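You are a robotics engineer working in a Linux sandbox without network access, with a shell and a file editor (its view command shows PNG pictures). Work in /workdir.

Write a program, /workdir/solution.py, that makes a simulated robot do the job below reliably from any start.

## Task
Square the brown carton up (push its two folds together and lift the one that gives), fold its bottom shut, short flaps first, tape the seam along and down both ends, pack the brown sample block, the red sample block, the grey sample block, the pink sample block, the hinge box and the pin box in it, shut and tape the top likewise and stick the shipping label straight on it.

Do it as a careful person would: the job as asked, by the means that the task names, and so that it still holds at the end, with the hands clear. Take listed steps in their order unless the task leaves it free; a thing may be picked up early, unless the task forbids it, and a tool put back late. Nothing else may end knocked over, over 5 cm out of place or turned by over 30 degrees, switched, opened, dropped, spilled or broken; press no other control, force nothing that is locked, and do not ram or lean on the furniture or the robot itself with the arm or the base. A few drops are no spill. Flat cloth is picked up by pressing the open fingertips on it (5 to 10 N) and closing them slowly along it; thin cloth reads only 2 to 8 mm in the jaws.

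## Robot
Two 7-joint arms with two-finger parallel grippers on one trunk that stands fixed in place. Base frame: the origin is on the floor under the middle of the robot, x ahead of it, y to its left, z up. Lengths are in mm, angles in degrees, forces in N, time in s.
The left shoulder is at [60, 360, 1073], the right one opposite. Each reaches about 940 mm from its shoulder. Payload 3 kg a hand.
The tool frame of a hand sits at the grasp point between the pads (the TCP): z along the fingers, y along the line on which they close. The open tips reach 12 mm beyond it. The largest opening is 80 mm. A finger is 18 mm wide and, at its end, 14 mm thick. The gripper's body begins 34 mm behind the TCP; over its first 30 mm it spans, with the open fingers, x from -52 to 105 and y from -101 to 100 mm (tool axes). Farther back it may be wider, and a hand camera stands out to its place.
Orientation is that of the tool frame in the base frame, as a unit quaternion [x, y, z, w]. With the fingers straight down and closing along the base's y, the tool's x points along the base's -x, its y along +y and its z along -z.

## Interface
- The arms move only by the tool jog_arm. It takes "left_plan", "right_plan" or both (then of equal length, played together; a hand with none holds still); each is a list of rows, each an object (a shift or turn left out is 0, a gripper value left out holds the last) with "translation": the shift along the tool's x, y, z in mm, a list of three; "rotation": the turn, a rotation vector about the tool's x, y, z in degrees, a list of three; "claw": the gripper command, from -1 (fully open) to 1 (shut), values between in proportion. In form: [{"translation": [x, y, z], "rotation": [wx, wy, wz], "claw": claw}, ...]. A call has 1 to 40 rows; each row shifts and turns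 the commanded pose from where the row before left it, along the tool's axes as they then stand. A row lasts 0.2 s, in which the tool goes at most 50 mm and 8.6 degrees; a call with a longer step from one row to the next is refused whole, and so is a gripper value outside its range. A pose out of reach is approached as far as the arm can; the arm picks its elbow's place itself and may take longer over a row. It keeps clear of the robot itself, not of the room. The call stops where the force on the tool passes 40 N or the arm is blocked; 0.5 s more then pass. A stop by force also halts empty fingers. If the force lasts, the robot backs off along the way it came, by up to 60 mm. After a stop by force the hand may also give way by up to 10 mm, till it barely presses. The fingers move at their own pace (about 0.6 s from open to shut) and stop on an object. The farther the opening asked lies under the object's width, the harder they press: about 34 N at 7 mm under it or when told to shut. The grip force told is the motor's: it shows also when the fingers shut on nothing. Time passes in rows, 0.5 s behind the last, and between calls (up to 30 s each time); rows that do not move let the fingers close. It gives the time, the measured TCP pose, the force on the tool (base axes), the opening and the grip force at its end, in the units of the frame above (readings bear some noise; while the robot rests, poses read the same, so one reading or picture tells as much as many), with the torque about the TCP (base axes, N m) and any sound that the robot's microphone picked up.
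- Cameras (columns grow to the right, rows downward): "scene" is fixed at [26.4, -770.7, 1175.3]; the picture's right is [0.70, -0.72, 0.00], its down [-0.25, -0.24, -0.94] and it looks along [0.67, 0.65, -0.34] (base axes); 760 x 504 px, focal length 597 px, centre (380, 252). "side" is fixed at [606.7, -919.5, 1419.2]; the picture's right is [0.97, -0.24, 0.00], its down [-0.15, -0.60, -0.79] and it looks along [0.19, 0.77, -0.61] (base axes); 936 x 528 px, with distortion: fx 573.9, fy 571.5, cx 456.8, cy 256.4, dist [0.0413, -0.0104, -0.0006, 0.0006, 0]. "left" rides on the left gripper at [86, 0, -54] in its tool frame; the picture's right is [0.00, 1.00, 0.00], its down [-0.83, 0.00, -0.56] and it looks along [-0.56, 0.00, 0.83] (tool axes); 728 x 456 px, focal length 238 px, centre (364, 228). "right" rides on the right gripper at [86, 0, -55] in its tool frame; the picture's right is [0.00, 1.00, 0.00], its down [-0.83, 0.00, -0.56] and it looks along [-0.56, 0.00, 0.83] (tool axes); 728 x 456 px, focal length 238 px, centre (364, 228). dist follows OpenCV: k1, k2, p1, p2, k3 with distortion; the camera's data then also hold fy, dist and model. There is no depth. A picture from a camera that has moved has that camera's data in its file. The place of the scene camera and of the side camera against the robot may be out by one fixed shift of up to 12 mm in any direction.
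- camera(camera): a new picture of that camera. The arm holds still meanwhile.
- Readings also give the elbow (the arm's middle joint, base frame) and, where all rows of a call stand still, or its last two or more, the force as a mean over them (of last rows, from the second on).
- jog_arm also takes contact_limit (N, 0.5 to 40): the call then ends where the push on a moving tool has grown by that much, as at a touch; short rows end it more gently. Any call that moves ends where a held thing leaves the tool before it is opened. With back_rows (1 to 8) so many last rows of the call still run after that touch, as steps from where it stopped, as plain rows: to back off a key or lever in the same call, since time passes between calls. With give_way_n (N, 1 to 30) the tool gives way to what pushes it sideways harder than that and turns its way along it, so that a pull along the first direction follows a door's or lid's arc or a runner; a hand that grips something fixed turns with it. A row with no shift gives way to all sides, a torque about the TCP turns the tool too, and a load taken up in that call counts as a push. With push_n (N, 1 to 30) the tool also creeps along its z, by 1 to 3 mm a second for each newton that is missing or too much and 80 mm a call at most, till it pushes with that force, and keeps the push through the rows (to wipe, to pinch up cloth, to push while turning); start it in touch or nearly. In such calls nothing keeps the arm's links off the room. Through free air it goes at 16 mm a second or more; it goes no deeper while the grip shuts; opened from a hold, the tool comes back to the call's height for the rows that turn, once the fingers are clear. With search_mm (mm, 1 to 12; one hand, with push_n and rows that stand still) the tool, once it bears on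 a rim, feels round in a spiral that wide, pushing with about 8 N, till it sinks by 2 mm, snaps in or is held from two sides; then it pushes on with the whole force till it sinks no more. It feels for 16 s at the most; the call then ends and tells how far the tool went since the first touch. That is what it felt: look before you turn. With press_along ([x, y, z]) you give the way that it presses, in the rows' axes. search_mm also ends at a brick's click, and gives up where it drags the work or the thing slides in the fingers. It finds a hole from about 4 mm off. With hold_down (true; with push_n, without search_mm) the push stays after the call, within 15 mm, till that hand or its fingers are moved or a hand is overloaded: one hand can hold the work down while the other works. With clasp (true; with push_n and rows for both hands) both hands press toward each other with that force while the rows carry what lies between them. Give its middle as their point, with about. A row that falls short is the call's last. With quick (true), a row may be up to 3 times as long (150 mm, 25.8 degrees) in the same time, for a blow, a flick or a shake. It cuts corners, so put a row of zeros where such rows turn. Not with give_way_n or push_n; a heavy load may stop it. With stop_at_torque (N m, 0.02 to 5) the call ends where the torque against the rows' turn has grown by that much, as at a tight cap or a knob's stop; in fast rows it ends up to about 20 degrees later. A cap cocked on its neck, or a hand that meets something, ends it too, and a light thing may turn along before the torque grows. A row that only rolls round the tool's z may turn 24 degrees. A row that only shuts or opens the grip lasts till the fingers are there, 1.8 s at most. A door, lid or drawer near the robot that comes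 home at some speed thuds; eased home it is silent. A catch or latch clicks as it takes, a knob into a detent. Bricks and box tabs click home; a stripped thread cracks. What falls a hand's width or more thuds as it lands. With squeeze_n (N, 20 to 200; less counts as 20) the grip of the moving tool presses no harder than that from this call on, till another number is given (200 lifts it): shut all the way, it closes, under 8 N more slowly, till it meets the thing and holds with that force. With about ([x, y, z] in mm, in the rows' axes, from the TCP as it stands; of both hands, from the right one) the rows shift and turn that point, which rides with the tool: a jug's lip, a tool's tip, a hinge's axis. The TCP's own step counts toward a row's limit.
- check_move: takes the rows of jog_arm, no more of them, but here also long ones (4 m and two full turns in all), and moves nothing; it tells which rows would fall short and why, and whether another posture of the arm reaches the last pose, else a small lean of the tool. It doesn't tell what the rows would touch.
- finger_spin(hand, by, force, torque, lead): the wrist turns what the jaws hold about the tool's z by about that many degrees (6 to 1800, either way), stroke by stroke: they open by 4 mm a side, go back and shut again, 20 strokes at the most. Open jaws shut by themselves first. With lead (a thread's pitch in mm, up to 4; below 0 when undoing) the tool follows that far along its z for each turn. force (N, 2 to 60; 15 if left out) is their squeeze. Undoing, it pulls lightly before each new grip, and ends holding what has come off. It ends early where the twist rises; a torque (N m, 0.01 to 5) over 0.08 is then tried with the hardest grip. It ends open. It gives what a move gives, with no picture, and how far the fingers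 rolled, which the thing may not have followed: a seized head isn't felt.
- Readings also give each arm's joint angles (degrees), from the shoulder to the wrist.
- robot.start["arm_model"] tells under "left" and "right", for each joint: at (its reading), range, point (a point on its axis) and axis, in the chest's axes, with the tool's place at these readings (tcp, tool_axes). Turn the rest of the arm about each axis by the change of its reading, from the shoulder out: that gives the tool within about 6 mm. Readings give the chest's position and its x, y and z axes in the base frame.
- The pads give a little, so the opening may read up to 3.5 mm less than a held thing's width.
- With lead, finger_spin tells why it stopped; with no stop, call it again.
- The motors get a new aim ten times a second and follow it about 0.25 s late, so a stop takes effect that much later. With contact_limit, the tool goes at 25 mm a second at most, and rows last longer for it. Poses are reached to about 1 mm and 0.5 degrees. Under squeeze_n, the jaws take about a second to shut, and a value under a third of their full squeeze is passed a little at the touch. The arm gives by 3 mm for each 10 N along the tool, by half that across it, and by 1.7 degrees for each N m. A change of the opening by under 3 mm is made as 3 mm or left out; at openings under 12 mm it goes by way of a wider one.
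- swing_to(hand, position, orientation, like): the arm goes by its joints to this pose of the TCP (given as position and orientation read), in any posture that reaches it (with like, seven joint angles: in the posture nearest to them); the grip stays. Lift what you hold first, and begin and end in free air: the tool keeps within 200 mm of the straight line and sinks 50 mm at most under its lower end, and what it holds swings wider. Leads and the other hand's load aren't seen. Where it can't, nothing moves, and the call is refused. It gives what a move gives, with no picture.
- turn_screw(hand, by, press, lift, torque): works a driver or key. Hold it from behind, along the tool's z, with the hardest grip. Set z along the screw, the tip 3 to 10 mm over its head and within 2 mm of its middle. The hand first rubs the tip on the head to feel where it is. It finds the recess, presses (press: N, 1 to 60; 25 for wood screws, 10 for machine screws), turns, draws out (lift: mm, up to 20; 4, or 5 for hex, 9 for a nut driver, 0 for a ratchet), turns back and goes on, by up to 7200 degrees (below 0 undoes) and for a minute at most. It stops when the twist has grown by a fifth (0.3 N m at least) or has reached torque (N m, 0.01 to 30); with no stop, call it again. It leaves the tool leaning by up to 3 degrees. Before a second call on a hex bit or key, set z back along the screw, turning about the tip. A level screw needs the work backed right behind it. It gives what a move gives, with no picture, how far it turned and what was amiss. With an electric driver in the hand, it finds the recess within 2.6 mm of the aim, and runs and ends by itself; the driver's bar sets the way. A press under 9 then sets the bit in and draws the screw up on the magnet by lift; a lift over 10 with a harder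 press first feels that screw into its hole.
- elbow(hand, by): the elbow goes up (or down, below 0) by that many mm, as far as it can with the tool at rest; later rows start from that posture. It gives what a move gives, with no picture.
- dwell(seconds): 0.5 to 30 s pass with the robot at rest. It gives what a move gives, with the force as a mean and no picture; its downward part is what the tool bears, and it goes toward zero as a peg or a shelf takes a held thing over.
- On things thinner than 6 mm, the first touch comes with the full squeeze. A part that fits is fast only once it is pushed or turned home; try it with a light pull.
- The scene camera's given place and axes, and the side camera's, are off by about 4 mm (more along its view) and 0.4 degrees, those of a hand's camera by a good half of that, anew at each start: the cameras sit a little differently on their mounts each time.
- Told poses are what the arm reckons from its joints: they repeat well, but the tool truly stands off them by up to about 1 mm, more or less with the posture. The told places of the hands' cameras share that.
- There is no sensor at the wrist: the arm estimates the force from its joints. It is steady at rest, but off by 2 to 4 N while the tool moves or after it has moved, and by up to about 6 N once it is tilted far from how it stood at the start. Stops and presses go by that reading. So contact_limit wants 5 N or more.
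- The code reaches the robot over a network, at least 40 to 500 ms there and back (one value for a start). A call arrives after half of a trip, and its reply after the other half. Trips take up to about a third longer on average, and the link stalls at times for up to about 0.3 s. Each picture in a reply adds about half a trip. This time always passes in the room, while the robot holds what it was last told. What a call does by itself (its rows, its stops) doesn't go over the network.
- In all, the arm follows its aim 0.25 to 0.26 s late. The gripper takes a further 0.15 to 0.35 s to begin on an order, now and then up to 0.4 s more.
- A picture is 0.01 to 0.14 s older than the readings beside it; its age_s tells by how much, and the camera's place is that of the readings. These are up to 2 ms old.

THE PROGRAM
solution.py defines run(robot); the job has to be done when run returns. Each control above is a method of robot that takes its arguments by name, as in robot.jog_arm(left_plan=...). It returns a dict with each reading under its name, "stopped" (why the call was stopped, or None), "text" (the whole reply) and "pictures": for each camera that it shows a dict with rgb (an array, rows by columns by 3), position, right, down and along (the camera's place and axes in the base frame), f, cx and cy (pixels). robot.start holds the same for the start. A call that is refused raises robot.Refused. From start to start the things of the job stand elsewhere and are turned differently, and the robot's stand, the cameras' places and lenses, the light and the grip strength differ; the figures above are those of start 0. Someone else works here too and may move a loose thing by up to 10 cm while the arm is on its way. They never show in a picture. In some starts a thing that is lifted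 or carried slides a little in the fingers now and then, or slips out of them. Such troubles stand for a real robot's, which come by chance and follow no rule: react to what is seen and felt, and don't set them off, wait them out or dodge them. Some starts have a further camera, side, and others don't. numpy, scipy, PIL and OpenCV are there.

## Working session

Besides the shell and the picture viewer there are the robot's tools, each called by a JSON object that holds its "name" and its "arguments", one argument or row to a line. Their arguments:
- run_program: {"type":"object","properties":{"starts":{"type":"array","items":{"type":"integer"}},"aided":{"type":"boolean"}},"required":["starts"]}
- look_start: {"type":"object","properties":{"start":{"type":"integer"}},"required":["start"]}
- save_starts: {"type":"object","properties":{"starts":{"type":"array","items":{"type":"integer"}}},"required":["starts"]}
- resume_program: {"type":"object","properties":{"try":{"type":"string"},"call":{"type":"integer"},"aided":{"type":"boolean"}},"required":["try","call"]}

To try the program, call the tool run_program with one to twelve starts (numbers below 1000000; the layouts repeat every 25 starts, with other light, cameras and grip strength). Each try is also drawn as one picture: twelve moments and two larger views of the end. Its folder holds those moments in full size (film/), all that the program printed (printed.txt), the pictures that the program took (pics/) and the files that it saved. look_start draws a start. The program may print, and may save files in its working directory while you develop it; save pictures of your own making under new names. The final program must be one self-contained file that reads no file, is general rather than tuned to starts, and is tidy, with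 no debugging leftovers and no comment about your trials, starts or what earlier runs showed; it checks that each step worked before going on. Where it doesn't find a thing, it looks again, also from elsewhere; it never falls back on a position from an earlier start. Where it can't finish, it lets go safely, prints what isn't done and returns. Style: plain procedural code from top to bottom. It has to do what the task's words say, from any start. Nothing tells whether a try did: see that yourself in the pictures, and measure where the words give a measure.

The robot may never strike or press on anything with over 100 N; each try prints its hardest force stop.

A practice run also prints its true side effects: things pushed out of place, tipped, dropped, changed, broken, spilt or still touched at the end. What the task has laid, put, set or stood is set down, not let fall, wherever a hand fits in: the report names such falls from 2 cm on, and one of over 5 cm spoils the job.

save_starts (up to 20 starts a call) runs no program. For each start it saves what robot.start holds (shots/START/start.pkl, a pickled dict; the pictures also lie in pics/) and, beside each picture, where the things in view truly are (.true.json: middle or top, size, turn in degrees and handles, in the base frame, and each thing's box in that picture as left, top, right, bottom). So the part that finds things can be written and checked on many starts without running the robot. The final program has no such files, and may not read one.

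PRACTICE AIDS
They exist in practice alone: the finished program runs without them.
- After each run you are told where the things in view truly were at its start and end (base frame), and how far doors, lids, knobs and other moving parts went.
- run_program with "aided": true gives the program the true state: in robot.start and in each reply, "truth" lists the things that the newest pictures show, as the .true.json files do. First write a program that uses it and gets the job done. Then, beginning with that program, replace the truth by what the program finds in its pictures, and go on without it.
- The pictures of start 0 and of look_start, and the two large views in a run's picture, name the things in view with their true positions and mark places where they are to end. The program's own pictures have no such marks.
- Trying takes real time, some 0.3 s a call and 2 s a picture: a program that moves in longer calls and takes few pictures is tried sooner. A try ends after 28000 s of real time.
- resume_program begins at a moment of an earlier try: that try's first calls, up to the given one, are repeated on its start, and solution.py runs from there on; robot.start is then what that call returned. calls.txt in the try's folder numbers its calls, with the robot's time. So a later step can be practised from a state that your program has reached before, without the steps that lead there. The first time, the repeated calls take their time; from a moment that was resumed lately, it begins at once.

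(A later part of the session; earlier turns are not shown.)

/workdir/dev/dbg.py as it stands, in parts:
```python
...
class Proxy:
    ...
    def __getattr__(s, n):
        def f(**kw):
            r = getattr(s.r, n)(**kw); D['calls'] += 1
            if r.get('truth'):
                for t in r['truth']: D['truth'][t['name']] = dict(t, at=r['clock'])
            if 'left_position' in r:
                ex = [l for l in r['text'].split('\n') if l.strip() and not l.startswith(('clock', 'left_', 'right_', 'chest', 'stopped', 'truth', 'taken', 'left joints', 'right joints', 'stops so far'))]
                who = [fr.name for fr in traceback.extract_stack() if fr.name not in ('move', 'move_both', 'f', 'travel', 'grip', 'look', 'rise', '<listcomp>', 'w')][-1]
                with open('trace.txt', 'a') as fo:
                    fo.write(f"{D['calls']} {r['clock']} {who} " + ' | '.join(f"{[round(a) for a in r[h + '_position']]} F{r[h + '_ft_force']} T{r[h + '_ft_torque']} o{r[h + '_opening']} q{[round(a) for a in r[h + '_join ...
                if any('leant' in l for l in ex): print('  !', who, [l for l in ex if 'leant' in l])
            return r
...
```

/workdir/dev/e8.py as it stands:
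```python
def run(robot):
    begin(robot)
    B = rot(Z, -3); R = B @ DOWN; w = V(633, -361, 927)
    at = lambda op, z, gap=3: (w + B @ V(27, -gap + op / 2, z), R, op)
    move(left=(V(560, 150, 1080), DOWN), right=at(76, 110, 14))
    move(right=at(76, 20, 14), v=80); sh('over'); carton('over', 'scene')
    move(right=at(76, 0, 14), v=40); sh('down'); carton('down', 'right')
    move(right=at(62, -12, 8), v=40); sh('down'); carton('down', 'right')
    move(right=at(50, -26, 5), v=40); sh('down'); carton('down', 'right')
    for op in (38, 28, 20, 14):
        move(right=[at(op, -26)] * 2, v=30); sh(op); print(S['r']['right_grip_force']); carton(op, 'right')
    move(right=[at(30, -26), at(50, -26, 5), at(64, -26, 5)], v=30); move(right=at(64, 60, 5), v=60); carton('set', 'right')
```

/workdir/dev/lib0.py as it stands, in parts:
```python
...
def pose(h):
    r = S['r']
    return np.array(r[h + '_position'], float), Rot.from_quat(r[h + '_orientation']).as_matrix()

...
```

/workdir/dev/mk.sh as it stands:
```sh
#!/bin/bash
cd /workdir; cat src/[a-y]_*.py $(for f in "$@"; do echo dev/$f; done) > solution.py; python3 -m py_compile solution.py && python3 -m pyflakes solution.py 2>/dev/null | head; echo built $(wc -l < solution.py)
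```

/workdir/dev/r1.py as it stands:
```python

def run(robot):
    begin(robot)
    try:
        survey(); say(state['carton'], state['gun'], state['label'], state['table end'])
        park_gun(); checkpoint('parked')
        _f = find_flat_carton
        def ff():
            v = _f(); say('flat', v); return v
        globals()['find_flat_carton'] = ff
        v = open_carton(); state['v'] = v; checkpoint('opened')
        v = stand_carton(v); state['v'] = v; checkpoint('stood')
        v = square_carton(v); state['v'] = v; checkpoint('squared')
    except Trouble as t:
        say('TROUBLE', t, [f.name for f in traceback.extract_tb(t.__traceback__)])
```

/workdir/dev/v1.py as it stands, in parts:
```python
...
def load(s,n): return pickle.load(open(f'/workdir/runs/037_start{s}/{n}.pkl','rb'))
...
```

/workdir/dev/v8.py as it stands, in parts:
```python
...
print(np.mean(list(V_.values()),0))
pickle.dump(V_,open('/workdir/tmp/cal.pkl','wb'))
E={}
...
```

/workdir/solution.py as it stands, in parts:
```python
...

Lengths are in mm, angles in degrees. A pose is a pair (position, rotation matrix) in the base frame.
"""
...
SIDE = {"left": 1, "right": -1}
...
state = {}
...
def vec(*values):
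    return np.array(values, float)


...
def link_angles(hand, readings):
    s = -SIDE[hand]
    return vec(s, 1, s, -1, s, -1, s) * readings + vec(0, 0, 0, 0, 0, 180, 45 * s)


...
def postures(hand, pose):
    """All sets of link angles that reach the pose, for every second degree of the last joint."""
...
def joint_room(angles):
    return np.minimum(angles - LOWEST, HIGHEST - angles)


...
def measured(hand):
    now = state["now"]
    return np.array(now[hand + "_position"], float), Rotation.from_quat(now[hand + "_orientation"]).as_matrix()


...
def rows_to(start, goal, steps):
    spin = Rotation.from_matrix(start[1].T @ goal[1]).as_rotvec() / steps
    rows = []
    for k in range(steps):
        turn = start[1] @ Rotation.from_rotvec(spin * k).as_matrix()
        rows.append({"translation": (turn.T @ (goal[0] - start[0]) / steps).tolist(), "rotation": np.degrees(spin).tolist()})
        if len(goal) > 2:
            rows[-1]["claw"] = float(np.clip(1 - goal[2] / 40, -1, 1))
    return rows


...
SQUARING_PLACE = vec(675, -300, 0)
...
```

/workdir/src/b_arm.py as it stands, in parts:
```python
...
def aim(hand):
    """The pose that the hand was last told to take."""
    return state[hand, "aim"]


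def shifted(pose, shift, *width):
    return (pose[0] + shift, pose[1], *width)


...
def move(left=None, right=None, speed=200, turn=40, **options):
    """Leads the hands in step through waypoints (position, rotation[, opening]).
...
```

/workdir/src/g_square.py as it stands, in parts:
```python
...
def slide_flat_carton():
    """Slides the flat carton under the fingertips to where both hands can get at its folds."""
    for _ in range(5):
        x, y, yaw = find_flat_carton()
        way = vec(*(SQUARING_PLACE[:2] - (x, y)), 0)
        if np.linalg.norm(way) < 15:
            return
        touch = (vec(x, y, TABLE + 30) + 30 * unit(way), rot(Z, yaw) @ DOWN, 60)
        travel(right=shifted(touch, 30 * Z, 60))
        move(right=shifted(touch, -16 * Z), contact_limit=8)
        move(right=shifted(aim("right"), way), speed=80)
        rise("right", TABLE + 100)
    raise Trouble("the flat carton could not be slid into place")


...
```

{"name": "run_program", "arguments": {
  "starts": [5,10,13,16],
  "aided": true
}}

```text
start 5: the program crashed; ended at 2 s after 2 calls; force stops 0; side effects: none; picture: runs/038_start5/film.png
truly, at the start (base frame, mm): brown carton middle [737.0, -156.0, 742.0], turned -99.0 degrees; sample block middle [624.0, 94.0, 751.0], turned -86.0 degrees; brown carton inside top [693.0, -149.0, 828.0], turned -99.0 degrees; sample block middle [572.0, 218.0, 751.0], turned 78.0 degrees; sample block middle [877.0, 221.0, 751.0], turned -134.0 degrees; sample block middle [748.0, 270.0, 751.0], turned 76.0 degrees; hinge box middle [737.0, 92.0, 756.0], turned 106.0 degrees; pin box middle [665.0, 251.0, 756.0], turned -68.0 degrees; shipping label middle [907.0, 81.0, 815.0], turned -111.0 degrees; brown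 carton back bottom flap middle [618.0, -310.0, 752.0], turned to 0.0 degrees (shut 90.0, open 0.0); brown carton front bottom flap middle [644.0, -142.0, 742.0], turned to 0.0 degrees (shut 90.0, open 0.0); brown carton left bottom flap middle [653.0, -108.0, 749.0], turned to 0.0 degrees (shut 90.0, open 0.0); brown carton back wall middle [711.0, -324.0, 752.0], turned to 178.0 degrees (shut 90.0, open 0.0); brown carton right bottom flap middle [617.0, -345.0, 745.0], turned to -0.0 degrees (shut 90.0, open 0.0); brown carton left wall middle [742.0, -121.0, 749.0], turned to 2.0 degrees (shut 90.0, open 0.0); brown carton right wall middle [706.0, -359.0, 745.0], turned to 2.0 degrees (shut 90.0, open 0.0)
truly, at the end (base frame, mm): brown carton middle [737.0, -156.0, 742.0], turned -99.0 degrees; sample block middle [624.0, 94.0, 751.0], turned -86.0 degrees; brown carton inside top [693.0, -149.0, 828.0], turned -99.0 degrees; sample block middle [572.0, 218.0, 751.0], turned 78.0 degrees; sample block middle [877.0, 221.0, 751.0], turned -134.0 degrees; sample block middle [748.0, 270.0, 751.0], turned 76.0 degrees; hinge box middle [737.0, 92.0, 756.0], turned 106.0 degrees; pin box middle [665.0, 251.0, 756.0], turned -68.0 degrees; shipping label middle [907.0, 81.0, 815.0], turned -111.0 degrees; brown carton right bottom flap middle [617.0, -345.0, 745.0], turned to -0.0 degrees (shut 90.0, open 0.0); brown carton back bottom flap middle [618.0, -310.0, 752.0], turned to 0.0 degrees (shut 90.0, open 0.0); brown carton right wall middle [706.0, -359.0, 745.0], turned to 2.0 degrees (shut 90.0, open 0.0); brown carton back wall middle [711.0, -324.0, 752.0], turned to 178.0 degrees (shut 90.0, open 0.0); brown carton left bottom flap middle [653.0, -108.0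, 749.0], turned to 0.0 degrees (shut 90.0, open 0.0); brown carton right top flap middle [795.0, -372.0, 745.0], turned to -0.0 degrees (shut 90.0, open 0.0); brown carton back top flap middle [804.0, -338.0, 752.0], turned to 0.0 degrees (shut 90.0, open 0.0)
truly, parts that move: brown carton back bottom flap turns from 90 (shut) to 0 (open) degrees: 0 at the start, 0 to 0 on the way, 0 at the end; brown carton front bottom flap turns from 90 (shut) to 0 (open) degrees: 0 at the start, 0 to 0 on the way, 0 at the end; brown carton left bottom flap turns from 90 (shut) to 0 (open) degrees: 0 at the start, 0 to 0 on the way, 0 at the end; brown carton back wall turns from 90 (shut) to 0 (open) degrees: 178 at the start, 178 to 178 on the way, 178 at the end; brown carton right bottom flap turns from 90 (shut) to 0 (open) degrees: -0 at the start, -0 to -0 on the way, -0 at the end; brown carton left wall turns from 90 (shut) to 0 (open) degrees: 2 at the start, 2 to 2 on the way, 2 at the end; brown carton right wall turns from 90 (shut) to 0 (open) degrees: 2 at the start, 2 to 2 on the way, 2 at the end; brown carton right top flap turns from 90 (shut) to 0 (open) degrees: -0 at the start, -0 to -0 on the way, -0 at the end
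Traceback (most recent call last):
  File "solution.py", line 800, in run
    survey(); say(state['carton'], state['gun'], state['label'], state['table end'])
    ~~~~~~^^
  File "solution.py", line 550, in survey
    pics[hand].append(note(state["robot"].camera(camera=hand))["pictures"][hand])
                           ~~~~~~~~~~~~~~~~~~~~~^^^^^^^^^^^^^
  File "solution.py", line 763, in f
    for t in r['truth']: D['truth'][t['name']] = dict(t, at=r['clock'])
                                                            ~^^^^^^^^^
KeyError: 'clock'

start 10: the program crashed; ended at 3 s after 2 calls; force stops 0; side effects: none; picture: runs/038_start10/film.png
truly, at the start (base frame, mm): brown carton middle [711.0, -150.0, 742.0], turned -84.0 degrees; sample block middle [588.0, 148.0, 751.0], turned 8.0 degrees; brown carton inside top [667.0, -155.0, 828.0], turned -84.0 degrees; sample block middle [708.0, 277.0, 751.0], turned 64.0 degrees; sample block middle [619.0, 32.0, 751.0], turned -85.0 degrees; sample block middle [611.0, 264.0, 751.0], turned -4.0 degrees; hinge box middle [751.0, 130.0, 756.0], turned -81.0 degrees; pin box middle [870.0, 239.0, 756.0], turned 147.0 degrees; shipping label middle [844.0, 101.0, 815.0], turned -100.0 degrees; brown carton left bottom flap middle [618.0, -125.0, 749.0], turned to 0.0 degrees (shut 90.0, open 0.0); brown carton front bottom flap middle [618.0, -160.0, 742.0], turned to 0.0 degrees (shut 90.0, open 0.0); brown carton left wall middle [708.0, -115.0, 749.0], turned to 2.0 degrees (shut 90.0, open 0.0); brown carton back bottom flap middle [636.0, -329.0, 752.0], turned to 0.0 degrees (shut 90.0, open 0.0); brown carton back wall middle [729.0, -319.0, 752.0], turned to 178.0 degrees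 (shut 90.0, open 0.0); brown carton left top flap middle [797.0, -106.0, 749.0], turned to 0.0 degrees (shut 90.0, open 0.0); brown carton front top flap middle [805.0, -140.0, 742.0], turned to 0.0 degrees (shut 90.0, open 0.0)
truly, at the end (base frame, mm): brown carton middle [711.0, -150.0, 742.0], turned -84.0 degrees; sample block middle [588.0, 148.0, 751.0], turned 8.0 degrees; brown carton inside top [667.0, -155.0, 828.0], turned -84.0 degrees; sample block middle [708.0, 277.0, 751.0], turned 64.0 degrees; sample block middle [619.0, 32.0, 751.0], turned -85.0 degrees; sample block middle [611.0, 264.0, 751.0], turned -4.0 degrees; hinge box middle [751.0, 130.0, 756.0], turned -81.0 degrees; pin box middle [870.0, 239.0, 756.0], turned 147.0 degrees; shipping label middle [844.0, 101.0, 815.0], turned -100.0 degrees; brown carton back bottom flap middle [636.0, -329.0, 752.0], turned to 0.0 degrees (shut 90.0, open 0.0); brown carton right bottom flap middle [643.0, -363.0, 745.0], turned to -0.0 degrees (shut 90.0, open 0.0); label feeder middle [870.0, 96.0, 777.0], turned -100.0 degrees; brown carton back wall middle [729.0, -319.0, 752.0], turned to 178.0 degrees (shut 90.0, open 0.0); brown carton right wall middle [733.0, -354.0, 745.0], turned to 2.0 degrees (shut 90.0, open 0.0); brown carton left wall middle [708.0, -115.0, 749.0], turned to 2.0 degrees (shut 90.0, open 0.0); brown carton left bottom flap middle [618.0, -125.0, 749.0], turned to 0.0 degrees (shut 90.0, open 0.0)
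truly, parts that move: brown carton left bottom flap turns from 90 (shut) to 0 (open) degrees: 0 at the start, 0 to 0 on the way, 0 at the end; brown carton front bottom flap turns from 90 (shut) to 0 (open) degrees: 0 at the start, 0 to 0 on the way, 0 at the end; brown carton left wall turns from 90 (shut) to 0 (open) degrees: 2 at the start, 2 to 2 on the way, 2 at the end; brown carton back bottom flap turns from 90 (shut) to 0 (open) degrees: 0 at the start, 0 to 0 on the way, 0 at the end; brown carton back wall turns from 90 (shut) to 0 (open) degrees: 178 at the start, 178 to 178 on the way, 178 at the end; brown carton left top flap turns from 90 (shut) to 0 (open) degrees: 0 at the start, 0 to 0 on the way, 0 at the end; brown carton front top flap turns from 90 (shut) to 0 (open) degrees: 0 at the start, 0 to 0 on the way, 0 at the end; brown carton right bottom flap turns from 90 (shut) to 0 (open) degrees: -0 at the start, -0 to -0 on the way, -0 at the end
Traceback (most recent call last):
  File "solution.py", line 800, in run
    survey(); say(state['carton'], state['gun'], state['label'], state['table end'])
    ~~~~~~^^
  File "solution.py", line 550, in survey
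    pics[hand].append(note(state["robot"].camera(camera=hand))["pictures"][hand])
                           ~~~~~~~~~~~~~~~~~~~~~^^^^^^^^^^^^^
  File "solution.py", line 763, in f
    for t in r['truth']: D['truth'][t['name']] = dict(t, at=r['clock'])
                                                            ~^^^^^^^^^
KeyError: 'clock'

start 13: the program crashed; ended at 3 s after 2 calls; force stops 0; side effects: none; picture: runs/038_start13/film.png
truly, at the start (base frame, mm): brown carton middle [740.0, -123.0, 742.0], turned -90.0 degrees; sample block middle [619.0, 150.0, 751.0], turned -170.0 degrees; brown carton inside top [695.0, -123.0, 828.0], turned -90.0 degrees; sample block middle [591.0, 262.0, 751.0], turned 110.0 degrees; sample block middle [785.0, 60.0, 751.0], turned 94.0 degrees; sample block middle [670.0, 77.0, 751.0], turned -177.0 degrees; hinge box middle [667.0, 296.0, 756.0], turned 96.0 degrees; pin box middle [731.0, 179.0, 756.0], turned -153.0 degrees; shipping label middle [913.0, 89.0, 815.0], turned -109.0 degrees; brown carton back bottom flap middle [646.0, -293.0, 752.0], turned to 0.0 degrees (shut 90.0, open 0.0); brown carton right bottom flap middle [650.0, -328.0, 745.0], turned to -0.0 degrees (shut 90.0, open 0.0); brown carton back wall middle [740.0, -293.0, 752.0], turned to 178.0 degrees (shut 90.0, open 0.0); brown carton front bottom flap middle [646.0, -123.0, 742.0], turned to 0.0 degrees (shut 90.0, open 0.0); brown carton left bottom flap middle [650.0, -88.0, 749.0], turned to 0.0 degrees (shut 90.0, open 0.0); brown carton right wall middle [740.0, -328.0, 745.0], turned to 2.0 degrees (shut 90.0, open 0.0); brown carton left wall middle [740.0, -88.0, 749.0], turned to 2.0 degrees (shut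 90.0, open 0.0)
truly, at the end (base frame, mm): brown carton middle [740.0, -123.0, 742.0], turned -90.0 degrees; sample block middle [619.0, 150.0, 751.0], turned -170.0 degrees; brown carton inside top [695.0, -123.0, 828.0], turned -90.0 degrees; sample block middle [591.0, 262.0, 751.0], turned 110.0 degrees; sample block middle [785.0, 60.0, 751.0], turned 94.0 degrees; sample block middle [670.0, 77.0, 751.0], turned -177.0 degrees; hinge box middle [667.0, 296.0, 756.0], turned 96.0 degrees; pin box middle [731.0, 179.0, 756.0], turned -153.0 degrees; shipping label middle [913.0, 89.0, 815.0], turned -109.0 degrees; brown carton right bottom flap middle [650.0, -328.0, 745.0], turned to -0.0 degrees (shut 90.0, open 0.0); brown carton back bottom flap middle [646.0, -293.0, 752.0], turned to 0.0 degrees (shut 90.0, open 0.0); brown carton left bottom flap middle [650.0, -88.0, 749.0], turned to 0.0 degrees (shut 90.0, open 0.0); brown carton right wall middle [740.0, -328.0, 745.0], turned to 2.0 degrees (shut 90.0, open 0.0); brown carton back wall middle [740.0, -293.0, 752.0], turned to 178.0 degrees (shut 90.0, open 0.0); brown carton left wall middle [740.0, -88.0, 749.0], turned to 2.0 degrees (shut 90.0, open 0.0); red tape gun middle [764.0, -541.0, 769.0], turned 6.0 degrees
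truly, parts that move: brown carton back bottom flap turns from 90 (shut) to 0 (open) degrees: 0 at the start, 0 to 0 on the way, 0 at the end; brown carton right bottom flap turns from 90 (shut) to 0 (open) degrees: -0 at the start, -0 to -0 on the way, -0 at the end; brown carton back wall turns from 90 (shut) to 0 (open) degrees: 178 at the start, 178 to 178 on the way, 178 at the end; brown carton front bottom flap turns from 90 (shut) to 0 (open) degrees: 0 at the start, 0 to 0 on the way, 0 at the end; brown carton left bottom flap turns from 90 (shut) to 0 (open) degrees: 0 at the start, 0 to 0 on the way, 0 at the end; brown carton right wall turns from 90 (shut) to 0 (open) degrees: 2 at the start, 2 to 2 on the way, 2 at the end; brown carton left wall turns from 90 (shut) to 0 (open) degrees: 2 at the start, 2 to 2 on the way, 2 at the end
Traceback (most recent call last):
  File "solution.py", line 800, in run
    survey(); say(state['carton'], state['gun'], state['label'], state['table end'])
    ~~~~~~^^
  File "solution.py", line 550, in survey
    pics[hand].append(note(state["robot"].camera(camera=hand))["pictures"][hand])
                           ~~~~~~~~~~~~~~~~~~~~~^^^^^^^^^^^^^
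  File "solution.py", line 763, in f
    for t in r['truth']: D['truth'][t['name']] = dict(t, at=r['clock'])
                                                            ~^^^^^^^^^
KeyError: 'clock'

start 16: the program crashed; ended at 3 s after 2 calls; force stops 0; side effects: none; picture: runs/038_start16/film.png
truly, at the start (base frame, mm): brown carton middle [735.0, -105.0, 742.0], turned -90.0 degrees; sample block middle [676.0, 275.0, 751.0], turned 176.0 degrees; brown carton inside top [690.0, -105.0, 828.0], turned -90.0 degrees; sample block middle [597.0, 145.0, 751.0], turned 132.0 degrees; sample block middle [681.0, 95.0, 751.0], turned -93.0 degrees; sample block middle [814.0, 250.0, 751.0], turned 127.0 degrees; hinge box middle [761.0, 95.0, 756.0], turned -88.0 degrees; pin box middle [591.0, 282.0, 756.0], turned 88.0 degrees; shipping label middle [865.0, 125.0, 815.0], turned -90.0 degrees; brown carton front bottom flap middle [641.0, -105.0, 742.0], turned to 0.0 degrees (shut 90.0, open 0.0); brown carton left bottom flap middle [645.0, -70.0, 749.0], turned to 0.0 degrees (shut 90.0, open 0.0); brown carton back bottom flap middle [641.0, -275.0, 752.0], turned to 0.0 degrees (shut 90.0, open 0.0); brown carton left wall middle [735.0, -70.0, 749.0], turned to 2.0 degrees (shut 90.0, open 0.0); brown carton right bottom flap middle [645.0, -310.0, 745.0], turned to -0.0 degrees (shut 90.0, open 0.0); brown carton back wall middle [735.0, -275.0, 752.0], turned to 178.0 degrees (shut 90.0, open 0.0); brown carton right wall middle [735.0, -311.0, 745.0], turned to 2.0 degrees (shut 90.0, open 0.0)
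truly, at the end (base frame, mm): brown carton middle [735.0, -105.0, 742.0], turned -90.0 degrees; sample block middle [676.0, 275.0, 751.0], turned 176.0 degrees; brown carton inside top [690.0, -105.0, 828.0], turned -90.0 degrees; sample block middle [597.0, 145.0, 751.0], turned 132.0 degrees; sample block middle [681.0, 95.0, 751.0], turned -93.0 degrees; sample block middle [814.0, 250.0, 751.0], turned 127.0 degrees; hinge box middle [761.0, 95.0, 756.0], turned -88.0 degrees; pin box middle [591.0, 282.0, 756.0], turned 88.0 degrees; shipping label middle [865.0, 125.0, 815.0], turned -90.0 degrees; brown carton right bottom flap middle [645.0, -310.0, 745.0], turned to -0.0 degrees (shut 90.0, open 0.0); brown carton left bottom flap middle [645.0, -70.0, 749.0], turned to 0.0 degrees (shut 90.0, open 0.0); brown carton back bottom flap middle [641.0, -275.0, 752.0], turned to 0.0 degrees (shut 90.0, open 0.0); red tape gun middle [729.0, -526.0, 769.0], turned 10.0 degrees; label feeder middle [891.0, 125.0, 777.0], turned -90.0 degrees; brown carton left wall middle [735.0, -70.0, 749.0], turned to 2.0 degrees (shut 90.0, open 0.0); brown carton right wall middle [735.0, -311.0, 745.0], turned to 2.0 degrees (shut 90.0, open 0.0)
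truly, parts that move: brown carton front bottom flap turns from 90 (shut) to 0 (open) degrees: 0 at the start, 0 to 0 on the way, 0 at the end; brown carton left bottom flap turns from 90 (shut) to 0 (open) degrees: 0 at the start, 0 to 0 on the way, 0 at the end; brown carton back bottom flap turns from 90 (shut) to 0 (open) degrees: 0 at the start, 0 to 0 on the way, 0 at the end; brown carton left wall turns from 90 (shut) to 0 (open) degrees: 2 at the start, 2 to 2 on the way, 2 at the end; brown carton right bottom flap turns from 90 (shut) to 0 (open) degrees: -0 at the start, -0 to -0 on the way, -0 at the end; brown carton back wall turns from 90 (shut) to 0 (open) degrees: 178 at the start, 178 to 178 on the way, 178 at the end; brown carton right wall turns from 90 (shut) to 0 (open) degrees: 2 at the start, 2 to 2 on the way, 2 at the end
Traceback (most recent call last):
  File "solution.py", line 800, in run
    survey(); say(state['carton'], state['gun'], state['label'], state['table end'])
    ~~~~~~^^
  File "solution.py", line 550, in survey
    pics[hand].append(note(state["robot"].camera(camera=hand))["pictures"][hand])
                           ~~~~~~~~~~~~~~~~~~~~~^^^^^^^^^^^^^
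  File "solution.py", line 763, in f
    for t in r['truth']: D['truth'][t['name']] = dict(t, at=r['clock'])
                                                            ~^^^^^^^^^
KeyError: 'clock'
```

```bash
cd /workdir && sed -i "s/dict(t, at=r\['clock'\])/dict(t, at=r.get('clock', state['now']['clock']))/" dev/dbg.py && cat > dev/mock.py <<'EOF'
"""dry run: python3 dev/mock.py [start]  - kinematic mock, perception stubs return their guess"""
import sys, os, pickle, numpy as np, importlib.util
from scipy.spatial.transform import Rotation
os.chdir('/workdir/tmp')
spec = importlib.util.spec_from_file_location('sol', '/workdir/solution.py'); S = importlib.util.module_from_spec(spec); spec.loader.exec_module(S)
N = int(sys.argv[1]) if len(sys.argv) > 1 else 5
start = pickle.load(open(f'/workdir/shots/{N}/start.pkl', 'rb'))
sv = {k: pickle.load(open(f'/workdir/runs/037_start{N}/{k}.pkl', 'rb')) for k in 'abcdef'}
import traceback
class Mock:
    class Refused(Exception): pass
    def __init__(s):
        s.start = start; s.t = 0; s.pose = {h: (np.array(start[h + '_position'], float), Rotation.from_quat(start[h + '_orientation']).as_matrix()) for h in S.HANDS}
        s.q = {h: S.link_angles(h, start[h + '_joint angles']) for h in S.HANDS}; s.o = {h: 80 for h in S.HANDS}; s.n = {h: 0 for h in S.HANDS}; s.warned = set()
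    def reply(s, stopped=None):
        r = dict(clock=round(s.t, 1), stopped=stopped, text='', pictures={})
        for h in S.HANDS:
            k = -S.SIDE[h]
            r.update({h + '_position': s.pose[h][0].tolist(), h + '_orientation': Rotation.from_matrix(s.pose[h][1]).as_quat().tolist(), h + '_ft_force': [0, 0, 0], h + '_ft_torque': [0, 0, 0], h + '_opening': s.o[h], h + '_grip_force': 0,
                      h + '_joint angles': ((s.q[h] - S.vec(0, 0, 0, 0, 0, 180, 45 * k)) * S.vec(k, 1, k, -1, k, -1, k)).tolist()})
        return r
    def warn(s, what):
        who = [(f.name, f.lineno) for f in traceback.extract_stack() if f.filename.endswith('solution.py') and f.name not in ('move', 'move_both', 'f', 'travel', 'grip', 'look', 'rise')][-1]
        if (who, what[:12]) not in s.warned: s.warned.add((who, what[:12])); print('   WARN', who, what)
    def jog_arm(s, left_plan=None, right_plan=None, **o):
        assert not (left_plan and right_plan) or len(left_plan) == len(right_plan)
        for h, plan in (('left', left_plan), ('right', right_plan)):
            for row in plan or []:
                t, w = np.array(row['translation']), np.array(row['rotation'])
                assert np.linalg.norm(t) <= 50 and np.linalg.norm(w) <= 8.6, (t, w)
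                p, R = s.pose[h]; s.pose[h] = (p + R @ t, R @ Rotation.from_rotvec(np.radians(w)).as_matrix())
                if 'claw' in row: s.o[h] = max(40 * (1 - row['claw']), getattr(S, 'MOCK_WIDTH', lambda h, p: 0)(h, s.pose[h][0]))
                f = S.postures(h, s.pose[h])
                if not len(f): s.warn(f'{h} unreachable {s.pose[h][0].round()}'); continue
                d = ((f - s.q[h]) ** 2).sum(1) + 0.3 * (np.maximum(0, 15 - S.joint_room(f)) ** 2).sum(1); q = f[d.argmin()]
                if np.abs(q - s.q[h]).max() > 28: s.warn(f'{h} jump {s.q[h].round()} -> {q.round()} at {s.pose[h][0].round()}')
                elif S.joint_room(q).min() < 3: s.warn(f'{h} limit {q.round()} at {s.pose[h][0].round()}')
                s.q[h] = q
        s.t += 0.2 * len(left_plan or right_plan) + 0.7
        return s.reply()
    def dwell(s, seconds): s.t += seconds; return s.reply()
    def camera(s, camera):
        k = {'left': 'ace', 'right': 'bdf'}[camera][min(s.n[camera], 2)]; s.n[camera] += 1
        d = sv[k]; return dict(stopped=None, text='', pictures={camera: d['pictures'][camera] if 'pictures' in d else d['pic'] if 'pic' in d else d}, truth=[])
exec(open('/workdir/dev/stubs.py').read())
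S.run(Mock())
EOF
cat > dev/stubs.py <<'EOF'
_survey = S.survey
def survey():
    _survey()
    S.see_gun = lambda pic: (S.state['gun'], 1)
    S.see_flat_carton = lambda pic: ((S.vec(*S.SQUARING_PLACE[:2], 3) if flat.pop() else S.state['carton']), 1)
    S._see_carton = lambda pics, guess, upper, lower, lying=False: (S.vec(*guess[:4], *upper), 1)
    S.see_item = lambda pic, name, area: (S.state['items'][name], 1)
    S.see_label = lambda pic: (S.state['label'], 1)
    S.dump = lambda *a: None
flat = [1] * 20 + [0]
S.survey = survey
def MOCK_WIDTH(h, p):
    names = [f.name for f in traceback.extract_stack()]
    return 22 if 'take_gun' in names else 0
S.MOCK_WIDTH = MOCK_WIDTH
EOF
python3 -c "
import pickle; d=pickle.load(open('runs/037_start5/a.pkl','rb')); print(d.keys())"; dev/mk.sh dbg.py r1.py; python3 dev/mock.py 5
```

```text
dict_keys(['pic', 'r', 'truth'])
built 810
   WARN ('survey', 548) right jump [  -8.    2.    7. -112.   -1.  115.   44.] -> [ -53.    2.   50. -113.   -2.  114.   42.] at [ 620. -400. 1100.]
[9 6s] [ 722.9 -240.8   -8.3] [ 761.7 -582.7    5.9] [908.5  78.7 -21.3] 500.0
[19 19s] == parked
[21 23s] flat [ 722.9 -240.8   -8.3]
[27 32s] flat [ 675. -300.    3.]
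[43 68s] carton [ 675. -404.    0.   46.    0.    0.    0.    0.] q1.00  
[43 68s] == opened
   WARN ('stand_carton', 720) right jump [ -34.    3.    7. -120.   45.  123.  -30.] -> [   3.    2.  -30. -122.   49.  123.  -28.] at [ 608. -532. 1063.]
   WARN ('find_carton', 581) left jump [ -30.   -2.    7. -117.    0.  115.  -68.] -> [ -70.   -1.   46. -115.   -0.  115.  -62.] at [ 566.  137. 1104.]
[56 99s] carton [ 645. -245.    0.   55.    0.    0.    0.    0.] q1.00  
[56 99s] == stood
[67 123s] carton [ 685. -270.   50.   88.    0.    0.    0.    0.] q1.00  
[67 123s] == squared
```

```bash
cd /workdir && python3 - <<'EOF'
s=open('dev/mock.py').read()
s=s.replace("if np.abs(q - s.q[h]).max() > 28:","if (np.abs(q - s.q[h]).max() if abs(q[1]) > 12 else max(abs((q - s.q[h])[[0, 2]].sum()), np.abs(q - s.q[h])[3:].max())) > 28:")
open('dev/mock.py','w').write(s)
EOF
python3 dev/mock.py 13 | grep -c WARN
```

```text
0
```

{"name": "run_program", "arguments": {
  "starts": [5,10,13],
  "aided": true
}}

```text
start 5: the program ran to its end; ended at 76 s after 49 calls; force stops 0; side effects: none; picture: runs/039_start5/film.png
truly, at the start (base frame, mm): brown carton middle [737.0, -156.0, 742.0], turned -99.0 degrees; sample block middle [624.0, 94.0, 751.0], turned -86.0 degrees; brown carton inside top [693.0, -149.0, 828.0], turned -99.0 degrees; sample block middle [572.0, 218.0, 751.0], turned 78.0 degrees; sample block middle [877.0, 221.0, 751.0], turned -134.0 degrees; sample block middle [748.0, 270.0, 751.0], turned 76.0 degrees; hinge box middle [737.0, 92.0, 756.0], turned 106.0 degrees; pin box middle [665.0, 251.0, 756.0], turned -68.0 degrees; shipping label middle [907.0, 81.0, 815.0], turned -111.0 degrees; brown carton back bottom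 flap middle [618.0, -310.0, 752.0], turned to 0.0 degrees (shut 90.0, open 0.0); brown carton front bottom flap middle [644.0, -142.0, 742.0], turned to 0.0 degrees (shut 90.0, open 0.0); brown carton left bottom flap middle [653.0, -108.0, 749.0], turned to 0.0 degrees (shut 90.0, open 0.0); brown carton back wall middle [711.0, -324.0, 752.0], turned to 178.0 degrees (shut 90.0, open 0.0); brown carton right bottom flap middle [617.0, -345.0, 745.0], turned to -0.0 degrees (shut 90.0, open 0.0); brown carton left wall middle [742.0, -121.0, 749.0], turned to 2.0 degrees (shut 90.0, open 0.0); brown carton right wall middle [706.0, -359.0, 745.0], turned to 2.0 degrees (shut 90.0, open 0.0)
truly, at the end (base frame, mm): brown carton middle [711.0, -195.0, 742.0], turned -101.0 degrees; sample block middle [624.0, 94.0, 751.0], turned -86.0 degrees; brown carton inside top [667.0, -187.0, 828.0], turned -101.0 degrees; sample block middle [572.0, 218.0, 751.0], turned 78.0 degrees; sample block middle [877.0, 221.0, 751.0], turned -134.0 degrees; sample block middle [748.0, 270.0, 751.0], turned 76.0 degrees; hinge box middle [737.0, 92.0, 756.0], turned 106.0 degrees; pin box middle [665.0, 251.0, 756.0], turned -68.0 degrees; shipping label middle [907.0, 81.0, 815.0], turned -111.0 degrees; brown carton back wall middle [679.0, -362.0, 752.0], turned to 178.0 degrees (shut 90.0, open 0.0); brown carton back bottom flap middle [587.0, -345.0, 752.0], turned to 0.0 degrees (shut 90.0, open 0.0); brown carton right wall middle [672.0, -397.0, 745.0], turned to 2.0 degrees (shut 90.0, open 0.0); brown carton right bottom flap middle [584.0, -380.0, 745.0], turned to -0.0 degrees (shut 90.0, open 0.0); brown carton back top flap middle [771.0, -380.0, 752.0], turned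 to 0.0 degrees (shut 90.0, open 0.0); brown carton right top flap middle [761.0, -413.0, 745.0], turned to -0.0 degrees (shut 90.0, open 0.0); brown carton front bottom flap middle [618.0, -178.0, 742.0], turned to 0.0 degrees (shut 90.0, open 0.0)
truly, parts that move: brown carton back bottom flap turns from 90 (shut) to 0 (open) degrees: 0 at the start, 0 to 0 on the way, 0 at the end; brown carton front bottom flap turns from 90 (shut) to 0 (open) degrees: 0 at the start, 0 to 0 on the way, 0 at the end; brown carton left bottom flap turns from 90 (shut) to 0 (open) degrees: 0 at the start, 0 to 0 on the way, 0 at the end; brown carton back wall turns from 90 (shut) to 0 (open) degrees: 178 at the start, 178 to 178 on the way, 178 at the end; brown carton right bottom flap turns from 90 (shut) to 0 (open) degrees: -0 at the start, -0 to -0 on the way, -0 at the end; brown carton left wall turns from 90 (shut) to 0 (open) degrees: 2 at the start, 2 to 2 on the way, 2 at the end; brown carton right wall turns from 90 (shut) to 0 (open) degrees: 2 at the start, 2 to 2 on the way, 2 at the end; brown carton right top flap turns from 90 (shut) to 0 (open) degrees: -0 at the start, -0 to -0 on the way, -0 at the end
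[9 8s] [ 724.9 -240.5   -8.9] [ 761.6 -583.1    5.8] [908.1  80.3 -21.2] 502.0
[19 26s] == parked
[21 30s] flat [ 724.5 -239.1   -8.8]
[27 40s] flat [ 716.6 -250.3   -9.5]
[33 50s] flat [ 704.9 -266.2  -10. ]
[39 60s] flat [ 703.9 -267.4  -10.5]
[45 69s] flat [ 703.3 -267.9  -10.4]
[49 76s] TROUBLE the flat carton could not be slid into place ['run', 'open_carton', 'slide_flat_carton']

start 10: the program ran to its end; ended at 91 s after 49 calls; force stops 0; side effects: none; picture: runs/039_start10/film.png
truly, at the start (base frame, mm): brown carton middle [711.0, -150.0, 742.0], turned -84.0 degrees; sample block middle [588.0, 148.0, 751.0], turned 8.0 degrees; brown carton inside top [667.0, -155.0, 828.0], turned -84.0 degrees; sample block middle [708.0, 277.0, 751.0], turned 64.0 degrees; sample block middle [619.0, 32.0, 751.0], turned -85.0 degrees; sample block middle [611.0, 264.0, 751.0], turned -4.0 degrees; hinge box middle [751.0, 130.0, 756.0], turned -81.0 degrees; pin box middle [870.0, 239.0, 756.0], turned 147.0 degrees; shipping label middle [844.0, 101.0, 815.0], turned -100.0 degrees; brown carton left bottom flap middle [618.0, -125.0, 749.0], turned to 0.0 degrees (shut 90.0, open 0.0); brown carton front bottom flap middle [618.0, -160.0, 742.0], turned to 0.0 degrees (shut 90.0, open 0.0); brown carton left wall middle [708.0, -115.0, 749.0], turned to 2.0 degrees (shut 90.0, open 0.0); brown carton back bottom flap middle [636.0, -329.0, 752.0], turned to 0.0 degrees (shut 90.0, open 0.0); brown carton back wall middle [729.0, -319.0, 752.0], turned to 178.0 degrees (shut 90.0, open 0.0); brown carton left top flap middle [797.0, -106.0, 749.0], turned to 0.0 degrees (shut 90.0, open 0.0); brown carton front top flap middle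 [805.0, -140.0, 742.0], turned to 0.0 degrees (shut 90.0, open 0.0)
truly, at the end (base frame, mm): brown carton middle [693.0, -186.0, 742.0], turned -88.0 degrees; sample block middle [588.0, 148.0, 751.0], turned 8.0 degrees; brown carton inside top [648.0, -188.0, 828.0], turned -88.0 degrees; sample block middle [708.0, 277.0, 751.0], turned 64.0 degrees; sample block middle [619.0, 32.0, 751.0], turned -85.0 degrees; sample block middle [611.0, 264.0, 751.0], turned -4.0 degrees; hinge box middle [751.0, 130.0, 756.0], turned -81.0 degrees; pin box middle [870.0, 239.0, 756.0], turned 147.0 degrees; shipping label middle [844.0, 101.0, 815.0], turned -100.0 degrees; brown carton back wall middle [698.0, -356.0, 752.0], turned to 178.0 degrees (shut 90.0, open 0.0); brown carton back bottom flap middle [604.0, -359.0, 751.0], turned to 0.2 degrees (shut 90.0, open 0.0); brown carton right wall middle [699.0, -392.0, 745.0], turned to 2.0 degrees (shut 90.0, open 0.0); brown carton right bottom flap middle [610.0, -394.0, 745.0], turned to -0.0 degrees (shut 90.0, open 0.0); brown carton back top flap middle [792.0, -353.0, 752.0], turned to 0.0 degrees (shut 90.0, open 0.0); brown carton front bottom flap middle [599.0, -190.0, 742.0], turned to 0.0 degrees (shut 90.0, open 0.0); brown carton right top flap middle [789.0, -388.0, 745.0], turned to -0.0 degrees (shut 90.0, open 0.0)
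truly, parts that move: brown carton left bottom flap turns from 90 (shut) to 0 (open) degrees: 0 at the start, 0 to 0 on the way, 0 at the end; brown carton front bottom flap turns from 90 (shut) to 0 (open) degrees: 0 at the start, 0 to 0 on the way, 0 at the end; brown carton left wall turns from 90 (shut) to 0 (open) degrees: 2 at the start, 2 to 2 on the way, 2 at the end; brown carton back bottom flap turns from 90 (shut) to 0 (open) degrees: 0 at the start, 0 to 0.2 on the way, 0.2 at the end; brown carton back wall turns from 90 (shut) to 0 (open) degrees: 178 at the start, 178 to 178 on the way, 178 at the end; brown carton left top flap turns from 90 (shut) to 0 (open) degrees: 0 at the start, 0 to 0 on the way, 0 at the end; brown carton front top flap turns from 90 (shut) to 0 (open) degrees: 0 at the start, 0 to 0 on the way, 0 at the end; brown carton right bottom flap turns from 90 (shut) to 0 (open) degrees: -0 at the start, -0 to -0 on the way, -0 at the end
[9 10s] [ 721.9 -238.1    5.6] [ 720.5 -574.8    8.1] [843.1  99.3 -10.4] 502.0
[19 32s] == parked
[21 36s] flat [ 721.6 -237.7    5.6]
[27 48s] flat [ 718.8 -244.     3.7]
[33 60s] flat [ 707.2 -258.9    2.4]
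[39 72s] flat [ 701.9 -266.9    2.1]
[45 82s] flat [ 701.5 -268.5    1.4]
[49 91s] TROUBLE the flat carton could not be slid into place ['run', 'open_carton', 'slide_flat_carton']

start 13: the program ran to its end; ended at 86 s after 49 calls; force stops 0; side effects: none; picture: runs/039_start13/film.png
truly, at the start (base frame, mm): brown carton middle [740.0, -123.0, 742.0], turned -90.0 degrees; sample block middle [619.0, 150.0, 751.0], turned -170.0 degrees; brown carton inside top [695.0, -123.0, 828.0], turned -90.0 degrees; sample block middle [591.0, 262.0, 751.0], turned 110.0 degrees; sample block middle [785.0, 60.0, 751.0], turned 94.0 degrees; sample block middle [670.0, 77.0, 751.0], turned -177.0 degrees; hinge box middle [667.0, 296.0, 756.0], turned 96.0 degrees; pin box middle [731.0, 179.0, 756.0], turned -153.0 degrees; shipping label middle [913.0, 89.0, 815.0], turned -109.0 degrees; brown carton back bottom flap middle [646.0, -293.0, 752.0], turned to 0.0 degrees (shut 90.0, open 0.0); brown carton right bottom flap middle [650.0, -328.0, 745.0], turned to -0.0 degrees (shut 90.0, open 0.0); brown carton back wall middle [740.0, -293.0, 752.0], turned to 178.0 degrees (shut 90.0, open 0.0); brown carton front bottom flap middle [646.0, -123.0, 742.0], turned to 0.0 degrees (shut 90.0, open 0.0); brown carton left bottom flap middle [650.0, -88.0, 749.0], turned to 0.0 degrees (shut 90.0, open 0.0); brown carton right wall middle [740.0, -328.0, 745.0], turned to 2.0 degrees (shut 90.0, open 0.0); brown carton left wall middle [740.0, -88.0, 749.0], turned to 2.0 degrees (shut 90.0, open 0.0)
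truly, at the end (base frame, mm): brown carton middle [706.0, -181.0, 742.0], turned -93.0 degrees; sample block middle [619.0, 150.0, 751.0], turned -170.0 degrees; brown carton inside top [661.0, -179.0, 828.0], turned -93.0 degrees; sample block middle [591.0, 262.0, 751.0], turned 110.0 degrees; sample block middle [785.0, 60.0, 751.0], turned 94.0 degrees; sample block middle [670.0, 77.0, 751.0], turned -177.0 degrees; hinge box middle [667.0, 296.0, 756.0], turned 96.0 degrees; pin box middle [731.0, 179.0, 756.0], turned -153.0 degrees; shipping label middle [913.0, 89.0, 815.0], turned -109.0 degrees; brown carton back wall middle [698.0, -351.0, 752.0], turned to 178.0 degrees (shut 90.0, open 0.0); brown carton back bottom flap middle [604.0, -346.0, 751.0], turned to 0.3 degrees (shut 90.0, open 0.0); brown carton right wall middle [697.0, -386.0, 745.0], turned to 2.0 degrees (shut 90.0, open 0.0); brown carton right bottom flap middle [607.0, -382.0, 745.0], turned to -0.0 degrees (shut 90.0, open 0.0); brown carton back top flap middle [792.0, -355.0, 752.0], turned to 0.0 degrees (shut 90.0, open 0.0); brown carton right top flap middle [786.0, -390.0, 745.0], turned to -0.0 degrees (shut 90.0, open 0.0); brown carton front bottom flap middle [612.0, -177.0, 742.0], turned to 0.0 degrees (shut 90.0, open 0.0)
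truly, parts that move: brown carton back bottom flap turns from 90 (shut) to 0 (open) degrees: 0 at the start, 0 to 0.3 on the way, 0.3 at the end; brown carton right bottom flap turns from 90 (shut) to 0 (open) degrees: -0 at the start, -0 to -0 on the way, -0 at the end; brown carton back wall turns from 90 (shut) to 0 (open) degrees: 178 at the start, 178 to 178 on the way, 178 at the end; brown carton front bottom flap turns from 90 (shut) to 0 (open) degrees: 0 at the start, 0 to 0 on the way, 0 at the end; brown carton left bottom flap turns from 90 (shut) to 0 (open) degrees: 0 at the start, 0 to 0 on the way, 0 at the end; brown carton right wall turns from 90 (shut) to 0 (open) degrees: 2 at the start, 2 to 2 on the way, 2 at the end; brown carton left wall turns from 90 (shut) to 0 (open) degrees: 2 at the start, 2 to 2 on the way, 2 at the end; brown carton right top flap turns from 90 (shut) to 0 (open) degrees: -0 at the start, -0 to -0 on the way, -0 at the end
[9 8s] [ 740.9 -207.7    0.1] [ 675.5 -566.7    6.7] [914.2  89.  -19.4] 508.0
[19 28s] == parked
[21 33s] flat [ 741.1 -207.3   -0. ]
[27 45s] flat [ 738.4 -212.4   -1.4]
[33 56s] flat [ 729.2 -223.3   -0.3]
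[39 67s] flat [ 722.1 -233.1    0.2]
[45 78s] flat [ 713.2 -252.1   -4.3]
[49 85s] TROUBLE the flat carton could not be slid into place ['run', 'open_carton', 'slide_flat_carton']
```

```bash
cd /workdir && grep -E "slide_flat|take_gun|put_gun" runs/039_start5/trace.txt | cut -c1-230 | head -32
```

```text
10 12.9 take_gun [779, -577, 917] F[0.3, 2.1, 1.8] T[-0.28, 0.05, 0.0] o50.1 q[-14, 47, -4, 71, 4, 62, -25]  
12 14.7 take_gun [808, -578, 802] F[0.1, 0.8, 0.1] T[-0.01, 0.06, 0.01] o50.1 q[-14, 64, -4, 57, 4, 59, -24]  
13 16.7 take_gun [808, -578, 767] F[-0.4, 0.6, 1.4] T[-0.04, -0.02, 0.15] o50.1 q[-14, 68, -3, 55, 4, 57, -24]  
14 18.4 take_gun [807, -578, 767] F[-2.1, 0.8, 3.7] T[-0.08, -0.14, 0.19] o22.0 q[-14, 68, -4, 55, 4, 57, -24]  
15 20.0 take_gun [807, -577, 791] F[0.0, -0.1, -3.3] T[-0.02, 0.28, -0.06] o22.0 q[-14, 65, -4, 57, 4, 58, -24]  
16 22.0 put_gun [679, -758, 797] F[-1.0, 1.3, -2.5] T[-0.05, 0.12, 0.19] o22.0 q[-28, 54, -6, 77, 6, 49, -36]  
17 23.6 put_gun [678, -759, 767] F[0.8, 2.2, -3.2] T[-0.22, 0.41, 0.15] o22.0 q[-29, 57, -5, 76, 6, 47, -36]  
18 24.8 put_gun [679, -759, 767] F[0.6, 2.3, 1.0] T[-0.33, -0.16, 0.04] o50.1 q[-29, 57, -5, 75, 6, 47, -36]  
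19 26.0 put_gun [679, -759, 887] F[-0.7, 0.6, 0.0] T[-0.05, -0.16, 0.04] o50.1 q[-28, 45, -6, 78, 5, 56, -36]  
22 32.1 slide_flat_carton [706, -263, 801] F[0.7, 0.5, 0.8] T[-0.13, 0.13, 0.13] o60.1 q[8, 40, 0, 103, 0, 37, 17]  
23 34.6 slide_flat_carton [706, -263, 766] F[1.3, 1.6, 0.6] T[-0.26, 0.21, 0.03] o60.1 q[8, 44, 0, 101, 0, 35, 17] stopped in row 2 (right hand): the force on the tool changed by as much as was asked; the  
24 36.2 slide_flat_carton [656, -324, 766] F[1.1, 1.3, 1.5] T[-0.05, 0.25, 0.02] o60.1 q[4, 37, 0, 115, 0, 28, 12]  
25 38.0 slide_flat_carton [657, -323, 840] F[-0.5, 0.8, 0.8] T[-0.06, 0.01, 0.31] o60.1 q[4, 28, 0, 117, 0, 35, 12]  
28 42.8 slide_flat_carton [697, -272, 799] F[1.0, 0.9, 0.2] T[-0.14, 0.16, -0.08] o60.1 q[8, 39, 0, 105, 0, 36, 18]  
29 45.2 slide_flat_carton [697, -272, 766] F[-0.7, 1.5, 1.9] T[-0.09, 0.0, 0.1] o60.1 q[8, 43, 0, 104, 0, 33, 18] stopped in row 2 (right hand): the force on the tool changed by as much as was asked; the  
30 46.8 slide_flat_carton [656, -322, 766] F[0.4, 1.9, 1.0] T[-0.25, 0.11, 0.13] o60.1 q[4, 37, 0, 115, 0, 28, 13]  
31 47.9 slide_flat_carton [656, -322, 839] F[0.3, 1.2, -0.3] T[0.01, 0.01, -0.08] o60.1 q[4, 28, 0, 117, 0, 35, 13]  
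34 52.7 slide_flat_carton [686, -289, 800] F[0.1, 1.7, 0.0] T[-0.24, 0.05, 0.22] o60.1 q[6, 37, 0, 108, 0, 35, 17]  
35 55.1 slide_flat_carton [685, -288, 766] F[-1.3, 0.8, 1.4] T[-0.32, -0.17, 0.2] o60.1 q[6, 41, 0, 107, 0, 32, 17] stopped in row 2 (right hand): the force on the tool changed by as much as was asked; the  
36 56.3 slide_flat_carton [655, -323, 766] F[-1.4, 1.2, 1.5] T[-0.15, -0.04, -0.04] o60.1 q[3, 37, 0, 115, 0, 28, 14]  
37 57.3 slide_flat_carton [655, -322, 839] F[-0.6, 0.6, 0.6] T[-0.13, 0.08, -0.14] o60.1 q[4, 28, 0, 117, 0, 35, 14]  
40 62.2 slide_flat_carton [684, -290, 800] F[-0.1, 1.9, -0.2] T[-0.22, -0.08, 0.0] o60.1 q[6, 37, 0, 109, 0, 34, 17]  
41 64.6 slide_flat_carton [684, -290, 766] F[-0.1, 1.0, 1.7] T[-0.25, 0.04, 0.1] o59.9 q[6, 41, 0, 108, 0, 32, 17] stopped in row 2 (right hand): the force on the tool changed by as much as was asked; the  
42 65.8 slide_flat_carton [656, -323, 767] F[-0.8, 0.3, 1.1] T[0.11, -0.03, -0.08] o60.1 q[4, 37, 0, 115, 0, 28, 14]  
43 66.8 slide_flat_carton [655, -323, 840] F[0.3, 1.1, -0.1] T[-0.17, 0.0, 0.15] o60.1 q[4, 28, 0, 117, 0, 35, 14]  
46 71.7 slide_flat_carton [683, -291, 800] F[1.1, 1.9, 1.2] T[-0.24, -0.01, 0.15] o60.1 q[6, 36, 0, 109, 0, 34, 17]  
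47 74.0 slide_flat_carton [683, -290, 766] F[0.6, 0.1, 1.0] T[0.0, 0.2, 0.21] o60.1 q[6, 41, 0, 108, 0, 31, 17] stopped in row 2 (right hand): the force on the tool changed by as much as was asked; the  
48 75.2 slide_flat_carton [655, -323, 766] F[-0.1, 1.0, 1.1] T[-0.11, 0.26, -0.01] o60.1 q[3, 37, 0, 115, 0, 27, 14]  
49 76.2 slide_flat_carton [654, -322, 840] F[1.1, 1.4, -0.6] T[-0.04, 0.09, 0.02] o60.1 q[3, 28, 0, 118, 0, 35, 14]  
```

```bash
cd /workdir && python3 - <<'EOF'
s=open('src/g_square.py').read()
s=s.replace("""        move(right=shifted(touch, -16 * Z), contact_limit=8)
        move(right=shifted(aim("right"), way), speed=80)
""","""        move(right=shifted(touch, -16 * Z), contact_limit=8)
        move(right=[shifted(aim("right"), -3.5 * Z), shifted(aim("right"), way - 3.5 * Z)], speed=80)
""")
open('src/g_square.py','w').write(s)
EOF
dev/mk.sh dbg.py r1.py; python3 dev/mock.py 13 | tail -1
```

```text
built 810
[67 123s] == squared
```

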